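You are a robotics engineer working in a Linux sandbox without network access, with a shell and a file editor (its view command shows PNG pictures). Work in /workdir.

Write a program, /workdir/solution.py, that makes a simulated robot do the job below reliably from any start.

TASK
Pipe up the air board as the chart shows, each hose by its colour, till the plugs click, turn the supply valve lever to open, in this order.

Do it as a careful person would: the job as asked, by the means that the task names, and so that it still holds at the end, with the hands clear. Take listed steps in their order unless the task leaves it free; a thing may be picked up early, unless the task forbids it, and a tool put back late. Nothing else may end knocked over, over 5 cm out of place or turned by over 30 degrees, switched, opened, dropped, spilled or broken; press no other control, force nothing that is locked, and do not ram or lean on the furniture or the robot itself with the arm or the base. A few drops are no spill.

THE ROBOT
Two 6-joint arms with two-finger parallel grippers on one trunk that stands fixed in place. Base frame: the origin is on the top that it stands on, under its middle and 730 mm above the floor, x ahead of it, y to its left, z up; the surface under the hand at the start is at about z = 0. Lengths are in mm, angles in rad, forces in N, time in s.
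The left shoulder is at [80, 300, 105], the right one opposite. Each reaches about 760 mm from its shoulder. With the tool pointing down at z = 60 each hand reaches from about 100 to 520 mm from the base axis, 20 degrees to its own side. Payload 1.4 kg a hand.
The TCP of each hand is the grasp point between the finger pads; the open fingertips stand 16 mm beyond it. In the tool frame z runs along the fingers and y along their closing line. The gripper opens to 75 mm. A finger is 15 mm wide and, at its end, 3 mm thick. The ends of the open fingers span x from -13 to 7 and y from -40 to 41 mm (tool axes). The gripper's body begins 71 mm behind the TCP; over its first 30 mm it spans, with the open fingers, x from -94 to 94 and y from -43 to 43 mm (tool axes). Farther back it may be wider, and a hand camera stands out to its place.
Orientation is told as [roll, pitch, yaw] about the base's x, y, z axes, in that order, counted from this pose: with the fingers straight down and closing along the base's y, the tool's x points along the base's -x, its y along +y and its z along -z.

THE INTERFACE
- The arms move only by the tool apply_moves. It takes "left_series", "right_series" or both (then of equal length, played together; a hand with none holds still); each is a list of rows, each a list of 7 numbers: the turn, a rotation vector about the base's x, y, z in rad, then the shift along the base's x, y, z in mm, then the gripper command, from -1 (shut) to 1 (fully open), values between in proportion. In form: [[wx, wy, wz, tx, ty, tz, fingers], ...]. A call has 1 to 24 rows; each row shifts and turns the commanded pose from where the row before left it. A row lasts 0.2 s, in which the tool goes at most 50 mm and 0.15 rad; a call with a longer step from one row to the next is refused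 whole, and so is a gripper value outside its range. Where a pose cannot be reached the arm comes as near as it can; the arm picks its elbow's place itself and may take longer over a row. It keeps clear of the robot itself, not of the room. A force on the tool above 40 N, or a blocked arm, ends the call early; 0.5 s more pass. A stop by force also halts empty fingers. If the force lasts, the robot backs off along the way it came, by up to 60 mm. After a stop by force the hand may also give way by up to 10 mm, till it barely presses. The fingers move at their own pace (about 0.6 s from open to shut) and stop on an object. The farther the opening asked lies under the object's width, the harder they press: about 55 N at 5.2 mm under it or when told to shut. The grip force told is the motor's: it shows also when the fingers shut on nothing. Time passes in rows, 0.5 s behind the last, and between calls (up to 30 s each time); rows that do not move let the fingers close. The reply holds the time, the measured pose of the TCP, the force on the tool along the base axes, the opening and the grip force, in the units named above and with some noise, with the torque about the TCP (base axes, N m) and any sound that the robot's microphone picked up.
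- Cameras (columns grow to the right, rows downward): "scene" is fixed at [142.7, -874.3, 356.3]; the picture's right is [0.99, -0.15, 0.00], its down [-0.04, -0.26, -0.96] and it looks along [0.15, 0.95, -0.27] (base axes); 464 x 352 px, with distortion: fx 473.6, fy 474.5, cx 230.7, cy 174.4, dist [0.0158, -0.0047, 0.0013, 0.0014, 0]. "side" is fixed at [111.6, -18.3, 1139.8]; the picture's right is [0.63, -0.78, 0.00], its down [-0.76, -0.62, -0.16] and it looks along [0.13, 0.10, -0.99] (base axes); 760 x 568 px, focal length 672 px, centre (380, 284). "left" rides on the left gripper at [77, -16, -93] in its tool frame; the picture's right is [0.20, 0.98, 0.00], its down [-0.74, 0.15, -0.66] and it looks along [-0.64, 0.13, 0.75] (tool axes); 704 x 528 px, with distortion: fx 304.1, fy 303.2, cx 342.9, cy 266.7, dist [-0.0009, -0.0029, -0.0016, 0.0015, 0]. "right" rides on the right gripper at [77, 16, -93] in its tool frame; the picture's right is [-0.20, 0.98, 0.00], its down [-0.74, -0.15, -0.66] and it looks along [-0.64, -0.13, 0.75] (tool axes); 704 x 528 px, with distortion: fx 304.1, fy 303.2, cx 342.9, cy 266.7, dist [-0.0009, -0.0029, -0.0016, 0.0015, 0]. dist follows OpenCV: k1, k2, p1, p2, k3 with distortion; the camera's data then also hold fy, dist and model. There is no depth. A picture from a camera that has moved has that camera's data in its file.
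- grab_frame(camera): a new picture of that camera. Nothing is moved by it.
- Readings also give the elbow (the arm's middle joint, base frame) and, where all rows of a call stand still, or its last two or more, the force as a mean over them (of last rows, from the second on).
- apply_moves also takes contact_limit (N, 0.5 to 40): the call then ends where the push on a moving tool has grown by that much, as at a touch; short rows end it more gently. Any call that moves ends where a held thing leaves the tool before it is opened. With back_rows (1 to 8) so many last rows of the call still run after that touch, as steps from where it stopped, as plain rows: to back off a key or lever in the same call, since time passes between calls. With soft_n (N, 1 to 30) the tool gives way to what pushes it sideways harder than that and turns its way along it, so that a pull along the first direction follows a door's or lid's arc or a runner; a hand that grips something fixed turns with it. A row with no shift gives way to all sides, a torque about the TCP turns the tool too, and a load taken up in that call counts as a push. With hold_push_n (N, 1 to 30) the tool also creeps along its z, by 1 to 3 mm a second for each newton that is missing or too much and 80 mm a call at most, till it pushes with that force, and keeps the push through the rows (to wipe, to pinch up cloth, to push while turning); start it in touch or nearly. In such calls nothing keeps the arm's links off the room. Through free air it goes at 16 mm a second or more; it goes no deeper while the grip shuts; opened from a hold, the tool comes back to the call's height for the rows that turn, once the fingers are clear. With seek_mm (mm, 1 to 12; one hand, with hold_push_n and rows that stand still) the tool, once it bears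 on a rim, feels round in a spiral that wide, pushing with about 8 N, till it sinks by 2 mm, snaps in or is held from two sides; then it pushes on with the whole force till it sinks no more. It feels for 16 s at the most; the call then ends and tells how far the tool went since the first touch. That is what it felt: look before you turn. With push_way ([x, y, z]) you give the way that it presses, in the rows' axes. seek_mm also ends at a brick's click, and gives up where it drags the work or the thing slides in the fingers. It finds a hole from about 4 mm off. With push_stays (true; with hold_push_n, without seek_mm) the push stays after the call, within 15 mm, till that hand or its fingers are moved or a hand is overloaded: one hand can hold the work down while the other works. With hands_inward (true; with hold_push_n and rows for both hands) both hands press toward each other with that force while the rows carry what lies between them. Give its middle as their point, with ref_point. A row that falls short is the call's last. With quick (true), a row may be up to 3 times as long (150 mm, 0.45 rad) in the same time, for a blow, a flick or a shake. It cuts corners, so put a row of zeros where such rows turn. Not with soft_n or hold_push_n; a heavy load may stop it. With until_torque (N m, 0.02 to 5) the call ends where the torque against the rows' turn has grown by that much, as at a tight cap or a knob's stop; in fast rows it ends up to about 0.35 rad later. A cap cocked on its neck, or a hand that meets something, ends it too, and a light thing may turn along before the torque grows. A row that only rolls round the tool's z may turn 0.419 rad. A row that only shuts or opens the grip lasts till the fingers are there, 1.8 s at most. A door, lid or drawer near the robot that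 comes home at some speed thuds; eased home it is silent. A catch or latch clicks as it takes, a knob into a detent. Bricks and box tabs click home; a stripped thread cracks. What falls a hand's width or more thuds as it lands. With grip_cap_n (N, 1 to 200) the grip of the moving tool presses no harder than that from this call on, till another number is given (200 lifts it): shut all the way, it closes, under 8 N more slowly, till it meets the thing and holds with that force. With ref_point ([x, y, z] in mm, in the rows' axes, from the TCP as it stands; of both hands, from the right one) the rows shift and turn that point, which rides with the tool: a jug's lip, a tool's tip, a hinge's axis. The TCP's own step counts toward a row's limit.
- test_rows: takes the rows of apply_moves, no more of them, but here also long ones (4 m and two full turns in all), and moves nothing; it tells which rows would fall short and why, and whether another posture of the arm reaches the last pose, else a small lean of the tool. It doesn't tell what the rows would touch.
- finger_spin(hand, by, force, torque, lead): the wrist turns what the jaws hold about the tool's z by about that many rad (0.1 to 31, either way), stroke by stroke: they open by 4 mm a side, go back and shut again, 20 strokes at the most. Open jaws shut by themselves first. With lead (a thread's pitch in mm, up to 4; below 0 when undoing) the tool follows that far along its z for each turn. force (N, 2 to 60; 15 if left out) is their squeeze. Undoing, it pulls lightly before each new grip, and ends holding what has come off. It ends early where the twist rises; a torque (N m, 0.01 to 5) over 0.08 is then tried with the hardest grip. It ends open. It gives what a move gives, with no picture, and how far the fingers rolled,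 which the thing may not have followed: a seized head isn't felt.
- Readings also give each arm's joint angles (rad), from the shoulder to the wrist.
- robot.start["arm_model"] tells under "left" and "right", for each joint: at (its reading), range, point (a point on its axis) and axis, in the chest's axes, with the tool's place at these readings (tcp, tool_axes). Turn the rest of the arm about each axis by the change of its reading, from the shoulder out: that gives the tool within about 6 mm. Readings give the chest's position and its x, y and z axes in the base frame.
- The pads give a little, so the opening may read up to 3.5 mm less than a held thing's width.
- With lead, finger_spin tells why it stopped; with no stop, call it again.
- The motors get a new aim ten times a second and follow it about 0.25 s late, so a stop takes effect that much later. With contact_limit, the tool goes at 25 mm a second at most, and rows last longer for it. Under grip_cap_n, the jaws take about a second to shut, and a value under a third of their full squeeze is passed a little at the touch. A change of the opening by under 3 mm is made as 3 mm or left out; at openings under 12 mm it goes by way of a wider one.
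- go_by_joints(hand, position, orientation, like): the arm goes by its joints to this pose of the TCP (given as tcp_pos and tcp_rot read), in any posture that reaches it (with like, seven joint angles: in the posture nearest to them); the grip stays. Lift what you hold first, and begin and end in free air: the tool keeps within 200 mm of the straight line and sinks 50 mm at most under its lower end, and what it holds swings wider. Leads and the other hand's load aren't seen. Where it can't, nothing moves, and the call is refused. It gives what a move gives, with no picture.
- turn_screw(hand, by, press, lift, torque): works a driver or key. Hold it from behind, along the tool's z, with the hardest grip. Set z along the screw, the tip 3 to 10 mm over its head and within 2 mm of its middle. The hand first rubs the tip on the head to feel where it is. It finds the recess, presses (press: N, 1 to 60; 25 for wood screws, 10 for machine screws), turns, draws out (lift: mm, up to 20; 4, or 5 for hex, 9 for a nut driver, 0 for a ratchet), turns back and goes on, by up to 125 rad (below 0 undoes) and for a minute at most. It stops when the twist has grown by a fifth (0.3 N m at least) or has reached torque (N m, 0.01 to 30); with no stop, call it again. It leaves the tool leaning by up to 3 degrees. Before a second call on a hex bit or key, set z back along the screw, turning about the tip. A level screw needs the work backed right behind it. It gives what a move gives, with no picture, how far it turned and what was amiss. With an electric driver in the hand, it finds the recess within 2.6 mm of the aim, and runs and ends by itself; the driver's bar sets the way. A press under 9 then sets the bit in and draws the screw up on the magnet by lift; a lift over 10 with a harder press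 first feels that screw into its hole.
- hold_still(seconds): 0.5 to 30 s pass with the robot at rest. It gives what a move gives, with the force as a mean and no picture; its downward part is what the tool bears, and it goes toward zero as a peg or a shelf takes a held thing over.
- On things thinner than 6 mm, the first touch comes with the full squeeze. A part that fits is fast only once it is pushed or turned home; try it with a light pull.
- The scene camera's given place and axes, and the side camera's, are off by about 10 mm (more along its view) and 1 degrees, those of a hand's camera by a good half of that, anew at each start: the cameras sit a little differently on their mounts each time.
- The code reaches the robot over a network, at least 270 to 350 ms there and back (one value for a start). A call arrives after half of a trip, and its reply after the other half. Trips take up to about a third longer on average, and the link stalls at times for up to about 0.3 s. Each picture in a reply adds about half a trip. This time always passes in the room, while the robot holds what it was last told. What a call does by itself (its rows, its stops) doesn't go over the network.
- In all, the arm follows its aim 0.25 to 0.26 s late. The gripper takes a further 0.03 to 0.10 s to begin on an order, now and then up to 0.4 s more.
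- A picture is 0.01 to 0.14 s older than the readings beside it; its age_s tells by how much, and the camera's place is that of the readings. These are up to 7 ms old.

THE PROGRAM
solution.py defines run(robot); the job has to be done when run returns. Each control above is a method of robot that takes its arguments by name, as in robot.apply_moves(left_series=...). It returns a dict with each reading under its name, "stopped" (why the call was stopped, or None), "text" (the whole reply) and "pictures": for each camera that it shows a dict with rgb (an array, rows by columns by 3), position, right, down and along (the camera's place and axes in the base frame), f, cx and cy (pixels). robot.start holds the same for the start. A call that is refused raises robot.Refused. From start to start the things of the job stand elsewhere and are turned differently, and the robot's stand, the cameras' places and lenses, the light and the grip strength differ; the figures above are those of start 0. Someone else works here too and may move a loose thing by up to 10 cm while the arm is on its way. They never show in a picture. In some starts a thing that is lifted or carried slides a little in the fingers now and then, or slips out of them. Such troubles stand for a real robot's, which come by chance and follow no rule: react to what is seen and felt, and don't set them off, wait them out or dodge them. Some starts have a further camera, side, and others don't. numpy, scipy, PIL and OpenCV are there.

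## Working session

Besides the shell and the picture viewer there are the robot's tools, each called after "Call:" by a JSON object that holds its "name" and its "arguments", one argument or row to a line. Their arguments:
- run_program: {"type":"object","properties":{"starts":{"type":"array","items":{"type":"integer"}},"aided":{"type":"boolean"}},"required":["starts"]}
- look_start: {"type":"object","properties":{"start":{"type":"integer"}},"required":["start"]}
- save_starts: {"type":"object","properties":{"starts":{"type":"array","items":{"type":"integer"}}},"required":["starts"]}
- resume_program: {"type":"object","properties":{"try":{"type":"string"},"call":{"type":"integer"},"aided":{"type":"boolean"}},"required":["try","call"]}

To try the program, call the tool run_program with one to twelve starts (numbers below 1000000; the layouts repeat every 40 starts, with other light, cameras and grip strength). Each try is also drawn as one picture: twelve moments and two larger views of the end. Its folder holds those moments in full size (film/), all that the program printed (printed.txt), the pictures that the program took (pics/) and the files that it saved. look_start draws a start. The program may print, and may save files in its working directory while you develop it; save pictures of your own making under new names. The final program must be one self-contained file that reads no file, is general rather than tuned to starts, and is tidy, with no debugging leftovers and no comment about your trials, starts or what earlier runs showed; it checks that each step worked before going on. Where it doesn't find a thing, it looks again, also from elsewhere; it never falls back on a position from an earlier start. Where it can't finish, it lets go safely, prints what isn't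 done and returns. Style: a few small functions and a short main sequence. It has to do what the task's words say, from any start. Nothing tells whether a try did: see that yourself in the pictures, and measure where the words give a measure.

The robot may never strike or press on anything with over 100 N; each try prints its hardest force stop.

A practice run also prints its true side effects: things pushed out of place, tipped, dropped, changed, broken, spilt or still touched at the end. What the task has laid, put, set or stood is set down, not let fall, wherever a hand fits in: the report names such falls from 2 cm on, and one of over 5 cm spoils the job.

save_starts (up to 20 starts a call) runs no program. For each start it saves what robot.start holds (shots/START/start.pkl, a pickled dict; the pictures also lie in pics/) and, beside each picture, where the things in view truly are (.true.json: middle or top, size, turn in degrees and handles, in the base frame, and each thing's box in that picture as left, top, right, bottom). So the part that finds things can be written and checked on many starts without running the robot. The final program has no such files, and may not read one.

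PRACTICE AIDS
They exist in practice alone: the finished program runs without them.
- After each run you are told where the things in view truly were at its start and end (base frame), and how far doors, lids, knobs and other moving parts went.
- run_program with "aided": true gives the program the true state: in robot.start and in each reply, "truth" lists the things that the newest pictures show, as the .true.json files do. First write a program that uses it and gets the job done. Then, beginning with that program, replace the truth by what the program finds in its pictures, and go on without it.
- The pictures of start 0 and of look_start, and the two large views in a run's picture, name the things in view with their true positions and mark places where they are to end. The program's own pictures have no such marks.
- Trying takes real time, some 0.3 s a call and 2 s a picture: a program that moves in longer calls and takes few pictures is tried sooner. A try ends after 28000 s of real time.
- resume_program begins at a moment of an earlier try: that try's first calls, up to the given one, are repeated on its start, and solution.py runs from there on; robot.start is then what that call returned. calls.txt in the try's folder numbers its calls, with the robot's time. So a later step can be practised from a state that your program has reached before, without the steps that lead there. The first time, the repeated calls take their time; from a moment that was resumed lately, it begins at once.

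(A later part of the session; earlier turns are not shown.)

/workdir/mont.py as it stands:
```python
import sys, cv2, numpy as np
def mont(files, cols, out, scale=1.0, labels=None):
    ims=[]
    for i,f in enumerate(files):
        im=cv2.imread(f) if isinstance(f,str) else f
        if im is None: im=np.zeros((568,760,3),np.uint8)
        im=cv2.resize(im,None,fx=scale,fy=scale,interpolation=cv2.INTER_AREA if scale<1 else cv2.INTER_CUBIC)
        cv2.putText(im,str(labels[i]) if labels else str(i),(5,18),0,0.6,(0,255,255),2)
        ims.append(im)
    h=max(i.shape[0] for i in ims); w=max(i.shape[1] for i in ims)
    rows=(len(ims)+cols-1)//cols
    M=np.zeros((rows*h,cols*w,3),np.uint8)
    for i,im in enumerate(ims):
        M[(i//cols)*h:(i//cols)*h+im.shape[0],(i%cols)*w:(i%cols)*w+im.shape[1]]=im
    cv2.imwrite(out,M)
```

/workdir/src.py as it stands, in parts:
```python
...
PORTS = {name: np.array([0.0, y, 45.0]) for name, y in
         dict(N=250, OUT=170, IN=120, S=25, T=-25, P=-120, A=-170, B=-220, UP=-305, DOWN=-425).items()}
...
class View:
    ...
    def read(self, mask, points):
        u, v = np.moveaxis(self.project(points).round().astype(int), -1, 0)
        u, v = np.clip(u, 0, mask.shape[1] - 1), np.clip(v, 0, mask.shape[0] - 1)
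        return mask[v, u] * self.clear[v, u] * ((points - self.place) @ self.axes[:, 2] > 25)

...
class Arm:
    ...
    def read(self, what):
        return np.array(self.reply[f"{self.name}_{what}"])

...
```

```bash
cd /workdir && sed -n 720,1131p src.py
```

```text
    """Whether the hose is to be carried hanging: it must be loose, and held with its plug pointing away from the wrist."""
    return hold.way[0] < 0 and not any(port in arm.plugged for port in CHART[hold.colour])


def rise(plug, hold, hoist):
    """The hand's poses on the way up from this pose of the plug: clear of the other hoses, or till the whole hose hangs."""
    x, y, z = plug.centre
    first = hand_pose(plug._replace(centre=np.array([min(x, -55), y, max(90, z + 20)]), way=unit(plug.way * [1, 1, 0])), hold)
    return [first] + [(np.array([max(min(x, -55), least), y, height]), tool_axes(pitch=pitch)) for height, pitch, least in HOIST if hoist]


def route(step):
    """The hand's poses from over the plug to over its spot and, if it is bound for a port, on to that."""
    plug, arm, hold, spot, port = step
    poses = rise(plug, hold, hoists(arm, hold)) + rise(spot, hold, hoists(arm, hold))[::-1]
    return poses + [hand_pose(before_port(plug, PORTS[port], 35), hold, 35)] if port else poses


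def carry(arm, step):
    plug = arm.held._replace(centre=arm.tip + arm.axes @ arm.held.centre - 30 * Z, way=arm.axes @ arm.held.way)
    for pose in route(step._replace(plug=plug, hold=arm.held)):
        if holds(arm):
            arm.move(*pose, pace=18)
    return holds(arm)


def set_down(arm, spot):
    for above, pace in ((14, 15), (0, 5)):
        if holds(arm):
            arm.move(*hand_pose(spot, arm.held, above), pace=pace)
            if above:
                arm.look(rough=True)
    let_go(arm)


def line_up(arm, mouth):
    """Brings the stem's end just before the mouth, in line with it."""
    for step in range(10):
        if not holds(arm):
            break
        plug = see_held(arm, rough=step == 0 or not arm.placed)
        gap, off = mouth[0] - stem_end(plug)[0], np.linalg.norm((mouth - stem_end(plug))[1:])
        if not arm.placed:
            arm.move(*hand_pose(before_port(plug, mouth, 35), arm.held, 25), pace=15)
        elif gap < 5 and off < 0.9 + step / 8 and (gap < -4 or np.linalg.norm(plug.way - X) < 0.04 + step / 300):
            return True
        else:
            arm.move(*hand_pose(before_port(plug, mouth, np.clip(min(gap / 2.5, 3 * off), 2.5, 12)), arm.held), pace=15)
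    return False


def depth_in(arm, port):
    """How deep the held plug's stem is in the port's bore; 0 if it isn't in it."""
    end = stem_end(see_held(arm)) - PORTS[port] if holds(arm) else np.zeros(3)
    return end[0] if np.linalg.norm(end[1:]) < 4 else 0.0


def feed(arm, port):
    """Feeds the stem into the port's bore with a light push."""
    for nudge in (0 * Z, 0 * Z, 1.8 * Z, -1.8 * Z, 1.5 * Y, -1.5 * Y):
        if not line_up(arm, PORTS[port] + nudge):
            return False
        arm.clicked = False
        arm.move(arm.tip + 8 * X, pace=3)
        arm.press(X, 10)
        arm.plugged[port] = False
        if depth_in(arm, port) > 4:
            return True
        del arm.plugged[port]
        arm.move(arm.tip - 14 * X, pace=5)
    return False


def regrip(arm, port):
    """Takes a fresh, straight hold on the plug that sticks in this port."""
    arm.set_opening(NARROW - 6)
    arm.held = None
    for _ in range(4):
        plug = plug_in_port(arm.look(), port)
        if plug is None:
            return False
        plug = plug._replace(way=X)
        tip, axes = hand_pose(plug, hold_for(plug, -0.3))
        if np.linalg.norm(tip - arm.tip) < 1.5 and np.linalg.norm(turn_of(axes @ arm.axes.T)) < 0.05:
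            break
        arm.move(tip, axes, pace=8)
    dev.note('regrip', port, stem_end(plug))  #dbg
    return grasp(arm, plug)


def press_home(arm, port):
    """Presses the plug in, ever more firmly, till it clicks."""
    for force in (25, 30, 34, 37):
        if not arm.clicked:
            arm.press(X, force)
        depth = depth_in(arm, port)
        dev.say('  pressed', force, depth, arm.clicked)  #dbg
        if arm.clicked and depth > HOME_DEPTH - 3:
            arm.plugged[port] = True
            return True
        arm.clicked = False
        if depth < 4 or (force > 25 and not regrip(arm, port)):
            break
    return False


# ---- Choosing what to do ----

def survey(arms, wanted, rows):
    """Looks over the table. Returns the likeliest loose plugs, no more of each colour than wanted, and the views."""
    views, sighted, plugs = [], [], []
    for arm in sorted(arms, key=lambda arm: arm.side * (arm.tip[1] + arm.offsets[7])):
        for lookout in sorted(sum(LOOKOUTS[:rows], ()), key=lambda lookout: lookout[1]):
            arm.go_to_lookout(*lookout)
            views.append(arm.look(rough=True))
            found = [plug for colour in wanted for plug in find_plugs(views[-1], colour)]
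            dev.plugs(views[-1], found, 'seen')  #dbg
            sighted += [(plug, views[-1]) for plug in found]
        if rows > 1:
            arm.go_to_lookout()
    for plug, view in sorted(sighted, key=lambda pair: -pair[0].score):
        same = [other.centre - plug.centre for other in plugs if other.colour == plug.colour]
        ray = unit(plug.centre - view.place)
        if len(same) < wanted[plug.colour] and all(np.linalg.norm(apart - ray * np.clip(apart @ ray, -30, 30)) > 11 for apart in same):
            plugs.append(plug)
    return plugs, views


def clutter(views, plugs, lengths, widths):
    """The share of these places around each plug's pose in which all views of them show a hose or plug."""
    places = np.array(list(product(lengths, widths, (0,))))
    points = np.array([plug.centre + places @ frame(plug.way).T for plug in plugs])
    seen = np.sum([view.sees(points) for view in views], axis=0)
    taken = np.sum([view.read(view.masks["any"], points) for view in views], axis=0)
    return np.where(seen > 0, taken == seen, 0.2).mean(1)


def find_covers(views):
    """The pairs of colours (upper, lower) where one hose lies across another: both run on to either side, and one shows."""
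    table = np.moveaxis(np.mgrid[-360:0:1.5, -600:400:1.5, 6:7][..., 0], 0, -1)
    kernels, counts = np.zeros((18, 25, 25), np.uint8), Counter()
    for (index, kernel), reach in product(enumerate(kernels), (-12, -9.5, -7, 7, 9.5, 12)):
        kernel[tuple((12 + reach * level(index * np.pi / 18)[:2]).round().astype(int))] = 1
    for view in views:
        shows = {colour: view.read(view.masks[colour], table) for colour in CHART}
        runs = {colour: np.any([cv2.erode(mask, kernel, borderValue=0) for kernel in kernels], axis=0) for colour, mask in shows.items()}
        counts.update({(a, b): int((shows[a] & runs[a] & runs[b]).sum()) for a, b in permutations(CHART, 2)})
    return {(a, b) for (a, b), count in counts.items() if count > 3 + counts[b, a] / 3}


def under_arch(point, colours, margin=28.0):
    """Whether the point lies under, or close by, an arch that one of these hoses makes once both its ends are in."""
    for colour in colours:
        a, b = (PORTS[port][1] for port in CHART[colour])
        depth, half = (HOSE_LENGTH - 0.57 * (a - b)) / 2, (a - b) / 2
        if (max(-32 - point[0], 0) / (depth + margin)) ** 2.5 + abs((point[1] - b - half) / (half + margin)) ** 2.5 < 1:
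            return True
    return False


def other_end(spot, side):
    """Where the free plug comes to lie when a hanging hose that curls to this side is let down with the held one at the spot."""
    return spot._replace(centre=spot.centre + [-28, 113 * side, 0], way=level(0.3 * side))


def feasible(step):
    plug, arm, hold, spot, port = step
    last = before_port(plug, PORTS[port], -20) if port else spot
    return (arm.suits(*hand_pose(last, hold))
            and arm.reaches([hand_pose(plug, hold, 50), hand_pose(plug, hold), *route(step), hand_pose(last, hold)]))


class Table:
    """What a survey shows, and the steps that could follow from it."""

    def __init__(self, arms, plugs, views):
        self.arms, self.plugged, self.views = arms, arms[0].plugged, views
        self.ends = {colour: [plug for plug in plugs if plug.colour == colour] for colour in CHART}
        self.open = {colour: [port for port in ports if port not in self.plugged] for colour, ports in CHART.items()}
        self.closed = [colour for colour in CHART if not self.open[colour]]

    def free_ends(self, colour, arches):
        return sum(not under_arch(plug.centre, arches) for plug in self.ends[colour])

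    def order(self):
        """The hoses in the order that has the fewest lying under other hoses or under arches when their turn comes."""
        colours, covers = [colour for colour in CHART if self.ends[colour]], find_covers(self.views)
        dev.say('  covers', covers)  #dbg

        def cost(order):
            return sum((10, 2, 0)[self.free_ends(colour, [*self.closed, *order[:i]])] + 30 * i * (len(self.open[colour]) == 1)
                       + 6 * sum((other, colour) in covers for other in order[i + 1:]) for i, colour in enumerate(order))

        return min(permutations(colours), key=cost)

    def curl(self, plug):
        """To which side of the plug the rest of its hose lies: 1 for left, -1 for right, 0 if that isn't seen."""
        return int(np.sign(sum(np.cross(plug.way, other.centre - plug.centre)[2] for other in self.ends[plug.colour])))

    def crowd(self, plugs):
        return clutter(self.views, plugs, range(-25, 26, 5), range(-21, 22, 3))

    def to_port(self, plug, side, arches):
        """The steps that would take the plug straight into a port, the best first."""
        ports = self.open[plug.colour]
        if len(ports) == 1:
            port, spots = ports[0], [before_port(plug, PORTS[ports[0]], 35)]
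        elif side:
            port = ports[side > 0]
            spots = [plug._replace(centre=np.array([x, PORTS[port][1] + side * y, SLEEVE_R]), way=X)
                     for x in (-80, -100, -60, -120) for y in (0, 20, -20, 40)]
            spots = [spot for spot in spots if not under_arch(other_end(spot, side).centre, arches, 35)
                     and not under_arch(spot.centre + [-45, 65 * side, 0], arches, 8)]
            crowds = self.crowd([other_end(spot, side) for spot in spots]).round(2) if spots else []
            spots = [spots[index] for index in np.argsort(crowds, kind="stable")[:4]]
        else:
            return []
        arms = sorted(self.arms, key=lambda arm: -arm.side * (plug.centre[1] + PORTS[port][1] + 2 * arm.offsets[7]))
        grips = [(arm, hold_for(plug, pitch)) for pitch in (-0.3, -0.37, -0.22) for arm in arms]
        return [Step(plug, arm, hold, spot, port) for arm, hold in grips if spots and arm.suits(*hand_pose(plug, hold))
                and arm.suits(*hand_pose(before_port(plug, PORTS[port], -20), hold)) for spot in spots]

    def resting_places(self, plug, arches):
        """Poses to lay the plug down in, the best first, each with the plugs that would then lie clear of these arches."""
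        side, ports = self.curl(plug), self.open[plug.colour]
        spots = [plug._replace(centre=np.array([x, y, SLEEVE_R]), way=X) for x in range(-190, -59, 26) for y in range(-530, 341, 20)]
        if len(ports) == 1:
            anchor = next(PORTS[port] for port in CHART[plug.colour] if port not in ports)
            places = [[(spot, 0)] for spot in spots if 80 < (spot.centre - anchor)[1] * np.sign((PORTS[ports[0]] - anchor)[1]) < 190
                      and spot.centre[0] > -150]
        else:
            posts = [np.array([0, 0, 0]), *(arm.chain.points[0] * [1, 1, 0] for arm in self.arms)] - self.arms[0].offsets[6:]
            places = [[(spot, side), (other_end(spot, side), -side)] for spot in spots if -530 < other_end(spot, side).centre[1] < 340
                      and np.linalg.norm(posts - spot.centre - [-130, 56 * side, 0], axis=1).min() > 130]
        lying, others = [[end for end, _ in place] for place in places], [colour for colour in CHART if colour != plug.colour]
        costs = (30 * sum(self.crowd(ends) for ends in zip(*lying)) + 15 * sum(clutter(self.views, ends, range(-160, -29, 10), range(-40, 41, 4)) for ends in zip(*lying))
                 + [sum(8 * under_arch(end.centre, arches, 35) + under_arch(end.centre, others) for end in ends) for ends in lying]
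                 + [np.linalg.norm(ends[0].centre - plug.centre) / 400 for ends in lying])
        return [(lying[i][0], [end for end in places[i] if not under_arch(end[0].centre, arches, 35)]) for i in np.argsort(costs)]

    def to_rest(self, plug, at, arches):
        """The steps that would lay the plug down where the hose can be taken to a port once these arches stand."""
        grips = [(arm, hold_for(plug, pitch, at, back)) for back in (False, True) for pitch in (-0.3, -0.1, 0.1, 0.3, -0.5, -0.8) for arm in self.arms]
        grips = [(arm, hold) for arm, hold in grips if arm.reaches([hand_pose(plug, hold, 50), hand_pose(plug, hold)])][:5]
        places = self.resting_places(plug, arches)[:150] if grips else []
        for yaw, (spot, ends) in product((0.0, 0.8, -0.8, 1.4, -1.4), places):
            spot = spot._replace(way=level(yaw))
            able = [(arm, hold) for arm, hold in grips if (yaw == 0 or not hoists(arm, hold)) and arm.suits(*hand_pose(spot, hold))]
            if able and any(self.to_port(end, side or 1, arches) for end, side in ends):
                yield from (Step(plug, arm, hold, spot, None) for arm, hold in able)

    def grips(self, colour, misses):
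        """Where the hose might be gripped, as (plug, how far along it), the most promising first."""
        def cost(grip):
            plug, at = grip
            point = plug.centre + at * plug.way
            beside = clutter(self.views, [plug._replace(centre=point)], range(-8, 15, 2), (-17, -14, -11, 11, 14, 17))[0]
            tries = sum(np.linalg.norm(point - miss) < 8 for miss in misses)
            return 6 * beside + 1.6 * tries + 2 * (plug.score < 0.8) + 5 * under_arch(point, self.closed, 20) + GRIPS[at]

        return sorted(((cost(grip), *grip) for grip in product(self.ends[colour], GRIPS)), key=lambda grip: grip[0])

    def step_for(self, colour, arches, misses, direct):
        """The best step that can be done for this hose; if not `direct`, it is only laid aside."""
        options = [(cost, self.to_port(plug, self.curl(plug), arches)) for cost, plug, at in self.grips(colour, misses) if direct and at == GRIP_AT]
        options += [(cost + 2, self.to_rest(plug, at, arches)) for cost, plug, at in self.grips(colour, misses)]
        return next((step for _, steps in sorted(options, key=lambda option: option[0]) for step in islice(steps, 12) if feasible(step)), None)

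    def next_step(self, misses, make_room):
        """The next step for the hose whose turn it is. Any hose that its arch would shut in is first laid aside."""
        order = self.order()
        dev.say('  order', order)  #dbg
        for colour in order:
            arches = [*self.closed, colour]
            shut_in = [other for other in order if make_room and other != colour and len(self.open[colour]) == 2
                       and self.free_ends(other, self.closed) and not self.free_ends(other, arches)]
            steps = (self.step_for(other, self.closed if other == colour else arches, misses, other == colour) for other in (*shut_in, colour))
            step = next(filter(None, steps), None)
            if step:
                return step
        return None


# ---- The job ----

def take_step(step):
    """Picks the plug up and lays it on the spot or plugs it in. Returns whether that worked."""
    plug, arm, hold, spot, port = step
    done = pick(arm, plug, hold) and carry(arm, step)
    done = done and (port is None or (feed(arm, port) and press_home(arm, port)))
    if port in arm.plugged or not holds(arm):
        let_go(arm)
    else:
        set_down(arm, spot._replace(centre=np.r_[min(spot.centre[0], -70), spot.centre[1], SLEEVE_R]))
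    return done


def check_port(arms, port):
    """Looks at the port from close by and presses its plug home if need be. Returns whether it is home."""
    seated = before_port(Plug(None, None, X, 0), PORTS[port], -HOME_DEPTH)
    arm, other = sorted(arms, key=lambda arm: -arm.side * (PORTS[port][1] + arm.offsets[7]))
    if other.side * (other.tip[1] + other.offsets[7]) < 300:
        other.go_to_lookout()
    for aside in (0, 25, -25):
        tip, axes = hand_pose(seated, hold_for(seated, -0.3), 50)
        arm.travel(tip + aside * Y - 15 * X, axes)
        plug = plug_in_port(arm.look(rough=True), port)
        dev.note('check', port, plug and stem_end(plug), plug and plug.score)  #dbg
        if plug:
            break
    else:
        del arm.plugged[port]
        return False
    arm.plugged[port] &= bool(stem_end(plug)[0] > HOME_DEPTH - 1.8)
    if not arm.plugged[port]:
        arm.clicked = False
        if regrip(arm, port) and not press_home(arm, port):
            arm.plugged[port] = bool(depth_in(arm, port) > HOME_DEPTH - 1)
        let_go(arm)
    return arm.plugged[port]


def pipe_up(arms, plugged):
    misses, rows, laid_aside = [], 1, 0
    for _ in range(50):
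        wanted = Counter(colour for colour, ports in CHART.items() for port in ports if port not in plugged)
        if not wanted:
            if all([check_port(arms, port) for port in PORTS]):
                return
            continue
        plugs, views = survey(arms, wanted, rows)
        dev.jobs([(plug, plug.colour[0]) for plug in plugs])  #dbg
        if sum(plug.score > 0.7 for plug in plugs) < sum(wanted.values()) and rows < 2:
            rows += 1
            continue
        step = Table(arms, plugs, views).next_step(misses, laid_aside < 8)
        done = step and take_step(step)
        dev.step(step, done)  #dbg
        if step and not done:
            misses.append(hand_pose(step.plug, step.hold)[0] * [1, 1, 0] + step.plug.centre * Z)
            if step.port in plugged:
                check_port(arms, step.port)
        laid_aside += bool(step and not step.port)
        rows = 1 if step else 3
        if len(misses) > 7 or _ > 35:  #dbg
            break  #dbg
    raise GiveUp("not all hoses could be plugged in")


def behind_lever(arm, angle, gap, height):
    """The hand's pose with the shut fingers this far behind the handle. They lean as much as the reach needs."""
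    reach = LEVER_PIVOT + arm.offsets[6:] - arm.chain.points[0]
    tip = LEVER_PIVOT + np.array([9 + gap, -66, height]) @ turn(angle * Z)
    return tip, tool_axes(pitch=-0.55 + 0.12 * angle - 0.1 * (height > 100), yaw=heading(reach))


def see_lever(arm):
    for aside in (0, 25, -50):
        arm.move(arm.tip + aside * Y)
        angle = lever_angle(arm.look(rough=True))
        if angle is not None:
            return angle
    raise GiveUp("the supply valve's lever wasn't found")


def draw_lever(arm, angle):
    """Draws the handle round in strokes that grow firmer till it moves; ends at its stop, or if the fingers slide off."""
    force = 7.0
    for height in (110, 74):
        arm.move(*behind_lever(arm, angle, 10, height), pace=12)
        arm.look()
    for _ in range(25):
        arm.move(*behind_lever(arm, angle, 0, 73), pace=6)
        arm.press(-X @ turn((angle + 0.1) * Z) - 0.3 * (angle < 0.6) * Z, force)
        before, angle = angle, lever_angle(arm.look())
        dev.say('  lever', force, angle and np.degrees(angle))  #dbg
        angle = before if angle is None else angle
        if arm.tip[2] > 87 or (angle > 1.5 and angle - before < 0.02) or force > 35:
            break
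        force += 3 * (angle - before < 0.1)
    arm.move(*behind_lever(arm, angle, 8, max(arm.tip[2], 76)), pace=10)
    arm.move(*behind_lever(arm, angle, 8, 120), pace=15)


def open_lever(arms):
    for arm in arms:
        arm.go_to_lookout()
    arms = sorted(arms, key=lambda arm: -arm.side * (arm.offsets[7] - 60))
    arm = next((arm for arm in arms if arm.reaches([behind_lever(arm, *at) for at in ((0, 10, 110), (0, 10, 73), (1.6, 0, 73))])), None)
    if not arm:
        raise GiveUp("the supply valve's lever is out of reach")
    arm.opening = 0.0
    for _ in range(4):
        arm.travel(*behind_lever(arm, 0, -60, 125))
        angle = see_lever(arm)
        dev.note('LEVER', arm.name, np.degrees(angle))  #dbg
        if angle > 1.52:
            return arm.go_to_lookout()
        draw_lever(arm, angle)
    raise GiveUp("the supply valve's lever didn't go all the way")


def run(robot):
    plugged = {}  # the ports with a plug in them, each with whether it has clicked
    arms = [Arm(robot, name, plugged) for name in ("left", "right")]
    try:
        find_board(arms[1], find_board(arms[0]))
        pipe_up(arms, plugged)
        open_lever(arms)
        print("All hoses are plugged in and the supply valve is open.")
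    except GiveUp as reason:
        print(f"Not done: {reason}. Ports left open: {[port for port in PORTS if not plugged.get(port)]}; the supply valve isn't open.")
```

```bash
cd /workdir && cat build.py dev.py top.py tr.py && nproc && free -g
```

```text
import sys,re
s=open('/workdir/src.py').read()
if sys.argv[1:]==['clean']:
    s=''.join(l for l in s.splitlines(True) if not l.rstrip().endswith('#dbg'))
else:
    s=s.replace('import dev  #dbg',"import sys; sys.path.insert(0,'/workdir'); import dev")
    if sys.argv[1:]: s+='\n'+open(sys.argv[1]).read()
open('/workdir/solution.py','w').write(s); compile(s,'solution.py','exec'); print(len(s.splitlines()),'lines')
import cv2, pickle, sys, numpy as np
from scipy.spatial.transform import Rotation
np.set_printoptions(precision=1,suppress=True,linewidth=250,floatmode='fixed')
N=[0]; LOG=[]; OUT=[None]; S=[None]; QUIET=[False]
def say(*a):
    if QUIET[0]: return
    if OUT[0] is None: OUT[0]=open('trace.txt','w')
    print(*[f'{x:.2f}' if isinstance(x,(float,np.floating)) else x for x in a],file=OUT[0],flush=True)
def rpy(axes): return np.degrees(Rotation.from_matrix(axes@np.diag([-1.,1,-1])).as_euler('xyz'))
def sent(a,steps):
    r=a.reply; extra=[l[:130] for l in r['text'].split('\n') if not l.startswith(('left_','right_','time','chest','left joints','right joints','stops so far'))]
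    say('    mv',a.name[0],'t',r['time'],len(steps),'tip',a.tip,'rpy',rpy(a.axes),'F',a.read('contact_force'),'w',float(a.read('width')),*extra)
def log(a,view,answer={}):
    N[0]+=1; view.n=N[0]; T=answer.get('truth') or []; view.truth=T['things'] if isinstance(T,dict) else T
    if ORG[0] is None:
        for t in view.truth:
            if 'pivot' in t: ORG[0]=np.array([428,t['pivot'][1],0.])
ORG=[None]
def true_of(view,p):
    T=[t for t in getattr(view,'truth',[]) if t['name']==p.colour+' hose plug']
    if not T or ORG[0] is None: return ''
    t=min(T,key=lambda t:np.linalg.norm(np.array(t['centre'])-ORG[0]-p.centre)); e=p.centre+4*p.way-(np.array(t['centre'])-ORG[0])
    dy=(np.degrees(np.arctan2(p.way[1],p.way[0]))-t.get('yaw',0)-90+180)%360-180
    extra={k:v for k,v in t.items() if k not in ('name','centre','yaw','box','size','top_z')}
    return f'ERR {e} {dy:.0f} {extra or ""}'
def jobs(pairs): say('  jobs',*[f'{port}{p.centre.round().astype(int)}{np.degrees(np.arctan2(p.way[1],p.way[0])):.0f}/{p.score:.1f}' for p,port in pairs])
def step(s,done):
    if not s: return note('STEP','no plan')
    p,a,h,spot,port=s
    note('STEP',p.colour[0],port or 'rest',p.centre.round().astype(int),'%.0f'%np.degrees(np.arctan2(p.way[1],p.way[0])),a.name[0],'p%.2f'%-np.arcsin(h.way[2]),'at%.0f'%-(h.centre@h.way),'back' if h.way[0]>0 else '',f'-> {spot.centre[:2].astype(int)}','ok' if done else 'FAIL',f't={a.reply["time"]:.0f} v{N[0]}')
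def looked(a,view):
    m=getattr(view,'miss',None)
    say('    look',view.n,a.name[0],'placed' if view.placed else 'UNPLACED',np.round(view.score),*(('miss',np.degrees(m[:3]),m[3:]) if m is not None else ()),'tip',a.tip)
    if not QUIET[0]:
        cv2.imwrite(f'v{view.n:03d}.jpg',view.rgb[:,:,::-1],[cv2.IMWRITE_JPEG_QUALITY,96,cv2.IMWRITE_JPEG_SAMPLING_FACTOR,cv2.IMWRITE_JPEG_SAMPLING_FACTOR_444])
        pickle.dump(dict(axes=view.axes,place=view.place,focal=view.focal,centre=view.centre,clear=np.packbits(view.clear),white=a.white,plugged=set(a.plugged),tip=a.tip,tool=a.axes,placed=view.placed),open(f'v{view.n:03d}.pkl','wb'))
def plugs(view,ps,tag=''):
    for p in ps: say('   ',tag,view.n,p.colour,p.centre,'yaw %.0f tilt %.0f q %.2f'%(np.degrees(np.arctan2(p.way[1],p.way[0])),np.degrees(np.arcsin(p.way[2])),p.score),true_of(view,p))
    if not QUIET[0]:
        with open(f'v{view.n:03d}.pkl','ab') as f: pickle.dump([tuple(p) for p in ps],f)
def load(run,n):
    import src
    f=open(f'{run}/v{n:03d}.pkl','rb'); d=pickle.load(f); ps=[]
    while True:
        try: ps+=[src.Plug(*p) for p in pickle.load(f)]
        except EOFError: break
    v=src.View.__new__(src.View); v.rgb=cv2.imread(f'{run}/v{n:03d}.jpg')[:,:,::-1].copy(); v.image=cv2.GaussianBlur(v.rgb.astype(np.float32),(0,0),0.7)
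    v.__dict__.update(d); v.clear=np.unpackbits(d['clear']).reshape(v.rgb.shape[:2]); v.sort_colours(d['white']); v.plugs=ps; v.n=n
    return v
def draw(view,ps=(),board=True,plugged=()):
    import src
    im=cv2.resize(view.rgb[:,:,::-1],None,fx=2,fy=2,interpolation=cv2.INTER_CUBIC)
    cs,_=cv2.findContours(cv2.resize(view.clear,None,fx=2,fy=2),cv2.RETR_LIST,cv2.CHAIN_APPROX_SIMPLE); cv2.drawContours(im,cs,-1,(255,128,0),1)
    for E in ([src.board_edges(plugged)] if board else [])+[src.plug_edges(p,view.place) for p in ps]:
        d,_,f,s=view.find_edges(E,2)
        for p,a,b,e in zip(view.project(E.point)*2+.5,f,s,d):
            if b>0: cv2.circle(im,(int(p[0]*4),int(p[1]*4)),5,(0,255,0) if a>0 and abs(e)<1 else (255,0,255),-1,cv2.LINE_AA,2)
    for p in ps:
        a,b=(view.project(np.array([p.centre,p.centre+50*p.way]))*2).astype(int); cv2.arrowedLine(im,tuple(map(int,(a+b)//2+(b-a)//6)),tuple(map(int,b)),(255,255,0),1,cv2.LINE_AA); cv2.putText(im,'%s%.2f'%(p.colour[0],p.score),tuple(map(int,b)),0,.7,(255,255,0),2)
    return im

import time
T0=time.time()
def note(*a):
    def f(x):
        if hasattr(x,'centre'): return f'relay{x.centre[:2]}'
        return '' if x is None else f'{x:.1f}' if isinstance(x,float) else str(x)
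    s=' '.join(f(x) for x in a); say('NOTE',s,'real %.0f'%(time.time()-T0))
import sys,re,glob,cv2,numpy as np,dev
from mont import mont
# usage: top.py run cols scale [first last]: top-down mosaic of each survey
run=glob.glob('runs/%s_start%s'%(sys.argv[1].split('_')[0].zfill(3),(sys.argv[1]+'_*').split('_')[1]))[0]
cols,sc=int(sys.argv[2]),float(sys.argv[3]); lo,hi=(int(sys.argv[4]),int(sys.argv[5])) if len(sys.argv)>4 else (0,999)
L=open(run+'/trace.txt').read().split('\n'); surveys=[]; looks=[]
for l in L:
    m=re.match(r'\s+look (\d+) .*tip \[(.*)\]',l)
    if m: looks.append((int(m[1]),float(m[2].split()[2])))
    if l.strip().startswith('jobs'):
        ids=[]
        for n,z in looks[::-1]:
            if z<110 or len(ids)>=14: break
            ids.append(n)
        surveys.append([ids,'']); looks=[]
    if 'NOTE STEP' in l and surveys: surveys[-1][1]=re.sub(r'\s+',' ',l[10:].split(' t=')[0]).replace('[ ','[')
xs,ys=np.mgrid[60:-400:-1.0,400:-620:-1.0]; ims=[]; names=[]
for k,(ids,txt) in enumerate(surveys):
    if not lo<=k<=hi: continue
    best=np.full(xs.shape,1e9); im=np.zeros(xs.shape+(3,),np.uint8); P=np.stack([xs,ys,np.full_like(xs,8)],-1)
    for n in ids:
        try: v=dev.load(run,n)
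        except Exception: continue
        d=np.linalg.norm((P-v.place)[...,:2],axis=-1); ok=v.sees(P)&(d<best); uv=v.project(P).astype(np.float32)
        im[ok]=np.clip(cv2.remap(v.rgb,uv[...,0],uv[...,1],1)[ok]*(235/v.white),0,255); best[ok]=d[ok]
    im=im[:,:,::-1].copy()
    import src
    for name,p in src.PORTS.items(): cv2.putText(im,name,(int(400-p[1])-12,30),0,.7,(255,255,255),2)
    m=re.match(r'\w \w+ \[(.*?)\](?:.*-> \[(.*?)\])?',txt)
    if m:
        a=[int(x) for x in m[1].split()]; cv2.circle(im,(400-a[1],60-a[0]),24,(255,0,255),2)
        if m[2]: b=[int(x) for x in m[2].split()]; cv2.arrowedLine(im,(400-a[1],60-a[0]),(400-b[1],60-b[0]),(255,0,255),2)
    cv2.putText(im,txt,(5,450),0,1,(255,255,255),2); ims.append(im); names.append(str(k))
mont(ims,cols,'v/a.png',sc,names)
import sys,re,glob
# usage: tr.py run from_view to_view
run=glob.glob('runs/%s_start%s'%(sys.argv[1].split('_')[0].zfill(3),(sys.argv[1]+'_*').split('_')[1]))[0]; a,b=int(sys.argv[2]),int(sys.argv[3]); n=0; out=[]
for l in open(run+'/trace.txt'):
    l=re.sub(r'\s+',' ',l).strip().replace('[ ','[')
    m=re.match(r'look (\d+)',l)
    if m: n=int(m[1])
    if not a<=n<=b or l.startswith(('seen','test')): continue
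    l=l.replace("the arm was blocked; the commanded pose is now the measured","BLOCKED").replace('stopped in row','row').replace(' (right hand):','').replace(' (left hand):','')
    if m:
        mm=re.search(r'miss (\[.*?\]) (\[.*?\])',l)
        big=mm and max(abs(float(x)) for x in mm[2][1:-1].split())>2
        out[-1:]=[(out[-1] if out else '')+f' |v{n}'+(' UNPL' if 'UNPL' in l else '')+(f' miss{mm[2]}' if big else '')]
    elif l.startswith(('held','over','down','near')) and re.match(r'\w+ \d+ ',l):
        out[-1]+=' '+(re.search(r'yaw.*',l)[0] if l.startswith('held') else l[:4]+' '+re.search(r'\[.*',l)[0])
    elif l.startswith('in hand'): out[-1]+=' '+re.sub(r'\] \[.*?\]',']',l,count=1).replace('in hand','h')
    else: out.append(re.sub(r' w (11.90|28.\d+)','',l).replace('mv ','').replace(' tip ',' ').replace(' rpy ',' '))
print('\n'.join(out))
2
               total        used        free      shared  buff/cache   available
Mem:               3           0           3           0           0           3
Swap:              0           0           0
```

```bash
cd /workdir && python - <<'E'
s=open('src.py').read()
s=s.replace("+ 6 * sum((other, colour) in covers","+ 12 * sum((other, colour) in covers")
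s=s.replace("[np.linalg.norm(ends[0].centre - plug.centre) / 400 for ends in lying])","[np.linalg.norm(ends[0].centre - PORTS[ports[0]]) / 200 for ends in lying])")
open('src.py','w').write(s)
E
python build.py
```

```text
1131 lines
```

Call:
{"name": "run_program", "arguments": {
  "starts": [0,1,2,6,7,8],
  "aided": true
}}

```text
start 0: the program ran to its end; ended at 626 s after 423 calls; force stops 0; side effects: none; picture: runs/023_start0/film.png
truly, at the start (base frame, mm): yellow air hose middle [176.0, 254.0, 5.0]; yellow hose plug middle [288.0, 287.0, 7.0], turned -98.0 degrees; yellow hose plug middle [263.0, 182.0, 7.0], turned -103.0 degrees; white air hose middle [279.0, 204.0, 4.0]; white hose plug middle [374.0, 265.0, 7.0], turned -84.0 degrees; white hose plug middle [385.0, 166.0, 7.0], turned -83.0 degrees; green air hose middle [267.0, 16.0, 4.0]; green hose plug middle [361.0, 76.0, 7.0], turned -85.0 degrees; green hose plug middle [373.0, -24.0, 7.0], turned -84.0 degrees; blue air hose middle [186.0, 4.0, 8.0]; blue hose plug middle [294.0, -2.0, 7.0], turned -120.0 degrees; blue hose plug middle [258.0, -82.0, 7.0], turned -115.0 degrees; red air hose middle [244.0, -99.0, 4.0]; red hose plug middle [356.0, -116.0, 7.0], turned -125.0 degrees; red hose plug middle [299.0, -198.0, 7.0], turned -125.0 degrees; supply valve lever middle [516.0, 83.0, 81.0], turned to 0.0 degrees (shut 0.0, open 90.0)
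truly, at the end (base frame, mm): yellow air hose middle [176.0, 254.0, 5.0]; yellow hose plug middle [288.0, 287.0, 7.0], turned -98.0 degrees; yellow hose plug middle [263.0, 182.0, 7.0], turned -103.0 degrees; white air hose middle [279.0, 205.0, 4.0]; white hose plug middle [374.0, 265.0, 7.0], turned -84.0 degrees; white hose plug middle [386.0, 168.0, 7.0], turned -83.0 degrees; green air hose middle [300.0, -254.0, 18.0]; green hose plug middle [365.0, -152.0, 7.0], turned -59.0 degrees; green hose plug middle [419.0, -295.0, 45.0], turned -90.0 degrees; blue air hose middle [322.0, 82.0, 34.0]; blue hose plug middle [419.0, 155.0, 45.0], turned -90.0 degrees; blue hose plug middle [419.0, 10.0, 45.0], turned -90.0 degrees; red air hose middle [322.0, -107.0, 30.0]; red hose plug middle [419.0, -40.0, 45.0], turned -90.0 degrees; red hose plug middle [419.0, -175.0, 45.0], turned -90.0 degrees; supply valve lever middle [516.0, 83.0, 81.0], turned to 0.0 degrees (shut 0.0, open 90.0)
truly, parts that move: supply valve lever turns from 0 (shut) to 90 (open) degrees: 0 at the start, 0 to 0 on the way, 0 at the end
Not done: not all hoses could be plugged in. Ports left open: ['N', 'OUT', 'IN', 'T', 'B']; the supply valve isn't open.

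start 1: the program ran to its end; ended at 801 s after 533 calls; force stops 0; side effects: none; picture: runs/023_start1/film.png
truly, at the start (base frame, mm): yellow air hose middle [206.0, 357.0, 4.0]; yellow hose plug middle [296.0, 424.0, 7.0], turned -80.0 degrees; yellow hose plug middle [314.0, 326.0, 7.0], turned -80.0 degrees; white air hose middle [201.0, 128.0, 4.0]; white hose plug middle [309.0, 167.0, 7.0], turned -94.0 degrees; white hose plug middle [296.0, 82.0, 7.0], turned -87.0 degrees; green air hose middle [254.0, 101.0, 6.0]; green hose plug middle [361.0, 90.0, 7.0], turned -122.0 degrees; green hose plug middle [326.0, 18.0, 7.0], turned -113.0 degrees; blue air hose middle [276.0, -72.0, 4.0]; blue hose plug middle [374.0, -16.0, 7.0], turned -87.0 degrees; blue hose plug middle [380.0, -116.0, 7.0], turned -87.0 degrees; red air hose middle [170.0, -286.0, 4.0]; red hose plug middle [268.0, -231.0, 7.0], turned -87.0 degrees; red hose plug middle [273.0, -331.0, 7.0], turned -87.0 degrees; supply valve lever middle [516.0, 83.0, 81.0], turned to 0.0 degrees (shut 0.0, open 90.0)
truly, at the end (base frame, mm): yellow air hose middle [321.0, 177.0, 36.0]; yellow hose plug middle [419.0, 250.0, 45.0], turned -90.0 degrees; yellow hose plug middle [419.0, 105.0, 45.0], turned -90.0 degrees; white air hose middle [319.0, 340.0, 35.0]; white hose plug middle [419.0, 380.0, 45.0], turned -90.0 degrees; white hose plug middle [419.0, 300.0, 45.0], turned -90.0 degrees; green air hose middle [329.0, -193.0, 35.0]; green hose plug middle [419.0, -90.0, 45.0], turned -90.0 degrees; green hose plug middle [419.0, -295.0, 45.0], turned -91.0 degrees; blue air hose middle [322.0, 83.0, 33.0]; blue hose plug middle [419.0, 155.0, 45.0], turned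 -89.0 degrees; blue hose plug middle [419.0, 10.0, 45.0], turned -91.0 degrees; red air hose middle [320.0, -108.0, 35.0]; red hose plug middle [419.0, -40.0, 45.0], turned -89.0 degrees; red hose plug middle [418.0, -175.0, 45.0], turned -90.0 degrees; supply valve lever middle [469.0, 130.0, 81.0], turned to 90.0 degrees (shut 0.0, open 90.0)
truly, parts that move: supply valve lever turns from 0 (shut) to 90 (open) degrees: 0 at the start, 0 to 90 on the way, 90 at the end
All hoses are plugged in and the supply valve is open.

start 2: the program ran to its end; ended at 902 s after 616 calls; force stops 0; side effects: none; picture: runs/023_start2/film.png
truly, at the start (base frame, mm): yellow air hose middle [244.0, 356.0, 4.0]; yellow hose plug middle [311.0, 442.0, 7.0], turned -66.0 degrees; yellow hose plug middle [360.0, 355.0, 7.0], turned -66.0 degrees; white air hose middle [203.0, 253.0, 6.0]; white hose plug middle [317.0, 270.0, 7.0], turned -105.0 degrees; white hose plug middle [283.0, 180.0, 7.0], turned -105.0 degrees; green air hose middle [278.0, 183.0, 4.0]; green hose plug middle [390.0, 200.0, 7.0], turned -108.0 degrees; green hose plug middle [359.0, 104.0, 7.0], turned -108.0 degrees; blue air hose middle [227.0, -19.0, 4.0]; blue hose plug middle [318.0, 47.0, 7.0], turned -80.0 degrees; blue hose plug middle [335.0, -51.0, 7.0], turned -80.0 degrees; red air hose middle [210.0, -315.0, 4.0]; red hose plug middle [261.0, -214.0, 7.0], turned -53.0 degrees; red hose plug middle [321.0, -294.0, 7.0], turned -53.0 degrees; supply valve lever middle [516.0, 83.0, 81.0], turned to 0.0 degrees (shut 0.0, open 90.0)
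truly, at the end (base frame, mm): yellow air hose middle [321.0, 178.0, 36.0]; yellow hose plug middle [419.0, 250.0, 45.0], turned -90.0 degrees; yellow hose plug middle [419.0, 105.0, 45.0], turned -91.0 degrees; white air hose middle [319.0, 340.0, 34.0]; white hose plug middle [419.0, 380.0, 45.0], turned -90.0 degrees; white hose plug middle [419.0, 300.0, 45.0], turned -90.0 degrees; green air hose middle [329.0, -193.0, 37.0]; green hose plug middle [419.0, -90.0, 45.0], turned -89.0 degrees; green hose plug middle [419.0, -295.0, 45.0], turned -90.0 degrees; blue air hose middle [322.0, 83.0, 32.0]; blue hose plug middle [419.0, 155.0, 45.0], turned -90.0 degrees; blue hose plug middle [419.0, 10.0, 45.0], turned -91.0 degrees; red air hose middle [321.0, -107.0, 33.0]; red hose plug middle [419.0, -40.0, 45.0], turned -90.0 degrees; red hose plug middle [419.0, -175.0, 45.0], turned -90.0 degrees; supply valve lever middle [469.0, 130.0, 81.0], turned to 90.0 degrees (shut 0.0, open 90.0)
truly, parts that move: supply valve lever turns from 0 (shut) to 90 (open) degrees: 0 at the start, 0 to 90 on the way, 90 at the end
All hoses are plugged in and the supply valve is open.

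start 6: the program ran to its end; ended at 1363 s after 928 calls; force stops 0; side effects: none; picture: runs/023_start6/film.png
truly, at the start (base frame, mm): yellow air hose middle [139.0, 456.0, 4.0]; yellow hose plug middle [244.0, 499.0, 7.0], turned -94.0 degrees; yellow hose plug middle [237.0, 399.0, 7.0], turned -94.0 degrees; white air hose middle [204.0, 340.0, 5.0]; white hose plug middle [317.0, 359.0, 7.0], turned -109.0 degrees; white hose plug middle [284.0, 265.0, 7.0], turned -109.0 degrees; green air hose middle [273.0, 230.0, 4.0]; green hose plug middle [383.0, 257.0, 7.0], turned -102.0 degrees; green hose plug middle [361.0, 160.0, 7.0], turned -102.0 degrees; blue air hose middle [231.0, 12.0, 4.0]; blue hose plug middle [335.0, 57.0, 7.0], turned -93.0 degrees; blue hose plug middle [330.0, -43.0, 7.0], turned -93.0 degrees; red air hose middle [263.0, -205.0, 4.0]; red hose plug middle [317.0, -106.0, 7.0], turned -55.0 degrees; red hose plug middle [374.0, -188.0, 7.0], turned -55.0 degrees; supply valve lever middle [516.0, 183.0, 81.0], turned to 0.0 degrees (shut 0.0, open 90.0)
truly, at the end (base frame, mm): yellow air hose middle [321.0, 277.0, 37.0]; yellow hose plug middle [419.0, 350.0, 45.0], turned -89.0 degrees; yellow hose plug middle [419.0, 205.0, 45.0], turned -90.0 degrees; white air hose middle [319.0, 434.0, 36.0]; white hose plug middle [419.0, 480.0, 45.0], turned -90.0 degrees; white hose plug middle [419.0, 400.0, 45.0], turned -90.0 degrees; green air hose middle [329.0, -93.0, 34.0]; green hose plug middle [419.0, 10.0, 45.0], turned -89.0 degrees; green hose plug middle [419.0, -195.0, 45.0], turned -91.0 degrees; blue air hose middle [322.0, 183.0, 33.0]; blue hose plug middle [419.0, 255.0, 45.0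], turned -89.0 degrees; blue hose plug middle [419.0, 110.0, 45.0], turned -90.0 degrees; red air hose middle [321.0, -8.0, 34.0]; red hose plug middle [419.0, 60.0, 45.0], turned -90.0 degrees; red hose plug middle [419.0, -75.0, 45.0], turned -90.0 degrees; supply valve lever middle [469.0, 230.0, 81.0], turned to 90.0 degrees (shut 0.0, open 90.0)
truly, parts that move: supply valve lever turns from 0 (shut) to 90 (open) degrees: 0 at the start, 0 to 90 on the way, 90 at the end
All hoses are plugged in and the supply valve is open.

start 7: the program ran to its end; ended at 850 s after 548 calls; force stops 0; side effects: none; picture: runs/023_start7/film.png
truly, at the start (base frame, mm): yellow air hose middle [182.0, 197.0, 6.0]; yellow hose plug middle [262.0, 271.0, 7.0], turned -74.0 degrees; yellow hose plug middle [292.0, 191.0, 7.0], turned -68.0 degrees; white air hose middle [232.0, 182.0, 4.0]; white hose plug middle [345.0, 218.0, 7.0], turned -98.0 degrees; white hose plug middle [315.0, 103.0, 7.0], turned -106.0 degrees; green air hose middle [224.0, 35.0, 4.0]; green hose plug middle [335.0, 49.0, 7.0], turned -109.0 degrees; green hose plug middle [303.0, -45.0, 7.0], turned -109.0 degrees; blue air hose middle [145.0, -64.0, 5.0]; blue hose plug middle [234.0, 9.0, 7.0], turned -77.0 degrees; blue hose plug middle [255.0, -98.0, 7.0], turned -81.0 degrees; red air hose middle [273.0, -307.0, 4.0]; red hose plug middle [384.0, -291.0, 7.0], turned -109.0 degrees; red hose plug middle [353.0, -386.0, 7.0], turned -108.0 degrees; supply valve lever middle [516.0, 33.0, 81.0], turned to 0.0 degrees (shut 0.0, open 90.0)
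truly, at the end (base frame, mm): yellow air hose middle [321.0, 127.0, 35.0]; yellow hose plug middle [419.0, 200.0, 45.0], turned -90.0 degrees; yellow hose plug middle [419.0, 55.0, 45.0], turned -90.0 degrees; white air hose middle [319.0, 289.0, 35.0]; white hose plug middle [419.0, 330.0, 45.0], turned -90.0 degrees; white hose plug middle [419.0, 250.0, 45.0], turned -90.0 degrees; green air hose middle [329.0, -243.0, 37.0]; green hose plug middle [419.0, -140.0, 45.0], turned -89.0 degrees; green hose plug middle [419.0, -345.0, 45.0], turned -90.0 degrees; blue air hose middle [322.0, 33.0, 33.0]; blue hose plug middle [419.0, 105.0, 45.0], turned -90.0 degrees; blue hose plug middle [419.0, -40.0, 45.0], turned -90.0 degrees; red air hose middle [321.0, -159.0, 31.0]; red hose plug middle [419.0, -90.0, 45.0], turned -89.0 degrees; red hose plug middle [419.0, -225.0, 45.0], turned -90.0 degrees; supply valve lever middle [469.0, 80.0, 81.0], turned to 90.0 degrees (shut 0.0, open 90.0)
truly, parts that move: supply valve lever turns from 0 (shut) to 90 (open) degrees: 0 at the start, 0 to 90 on the way, 90 at the end
All hoses are plugged in and the supply valve is open.

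start 8: the program ran to its end; ended at 743 s after 563 calls; force stops 1, the hardest at 40 N; side effects: none; picture: runs/023_start8/film.png
truly, at the start (base frame, mm): yellow air hose middle [218.0, 329.0, 4.0]; yellow hose plug middle [330.0, 319.0, 7.0], turned -121.0 degrees; yellow hose plug middle [279.0, 233.0, 7.0], turned -121.0 degrees; white air hose middle [173.0, 53.0, 6.0]; white hose plug middle [282.0, 77.0, 7.0], turned -103.0 degrees; white hose plug middle [259.0, -17.0, 7.0], turned -103.0 degrees; green air hose middle [264.0, 61.0, 4.0]; green hose plug middle [371.0, 95.0, 7.0], turned -99.0 degrees; green hose plug middle [355.0, -4.0, 7.0], turned -99.0 degrees; blue air hose middle [229.0, -92.0, 4.0]; blue hose plug middle [334.0, -52.0, 7.0], turned -96.0 degrees; blue hose plug middle [324.0, -152.0, 7.0], turned -96.0 degrees; red air hose middle [275.0, -264.0, 4.0]; red hose plug middle [388.0, -263.0, 7.0], turned -116.0 degrees; red hose plug middle [344.0, -353.0, 7.0], turned -116.0 degrees; supply valve lever middle [516.0, -17.0, 81.0], turned to 0.0 degrees (shut 0.0, open 90.0)
truly, at the end (base frame, mm): yellow air hose middle [219.0, 333.0, 4.0]; yellow hose plug middle [338.0, 342.0, 7.0], turned -111.0 degrees; yellow hose plug middle [279.0, 233.0, 7.0], turned -121.0 degrees; white air hose middle [319.0, 239.0, 36.0]; white hose plug middle [419.0, 280.0, 45.0], turned -90.0 degrees; white hose plug middle [419.0, 200.0, 45.0], turned -89.0 degrees; green air hose middle [299.0, -357.0, 19.0]; green hose plug middle [365.0, -256.0, 7.0], turned -60.0 degrees; green hose plug middle [419.0, -395.0, 45.0], turned -90.0 degrees; blue air hose middle [229.0, -92.0, 4.0]; blue hose plug middle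 [334.0, -52.0, 7.0], turned -96.0 degrees; blue hose plug middle [324.0, -152.0, 7.0], turned -96.0 degrees; red air hose middle [322.0, -208.0, 36.0]; red hose plug middle [419.0, -140.0, 45.0], turned -89.0 degrees; red hose plug middle [419.0, -275.0, 45.0], turned -90.0 degrees; supply valve lever middle [516.0, -17.0, 81.0], turned to 0.0 degrees (shut 0.0, open 90.0)
truly, parts that move: supply valve lever turns from 0 (shut) to 90 (open) degrees: 0 at the start, 0 to 0 on the way, 0 at the end
Not done: not all hoses could be plugged in. Ports left open: ['IN', 'S', 'T', 'P', 'B']; the supply valve isn't open.
```

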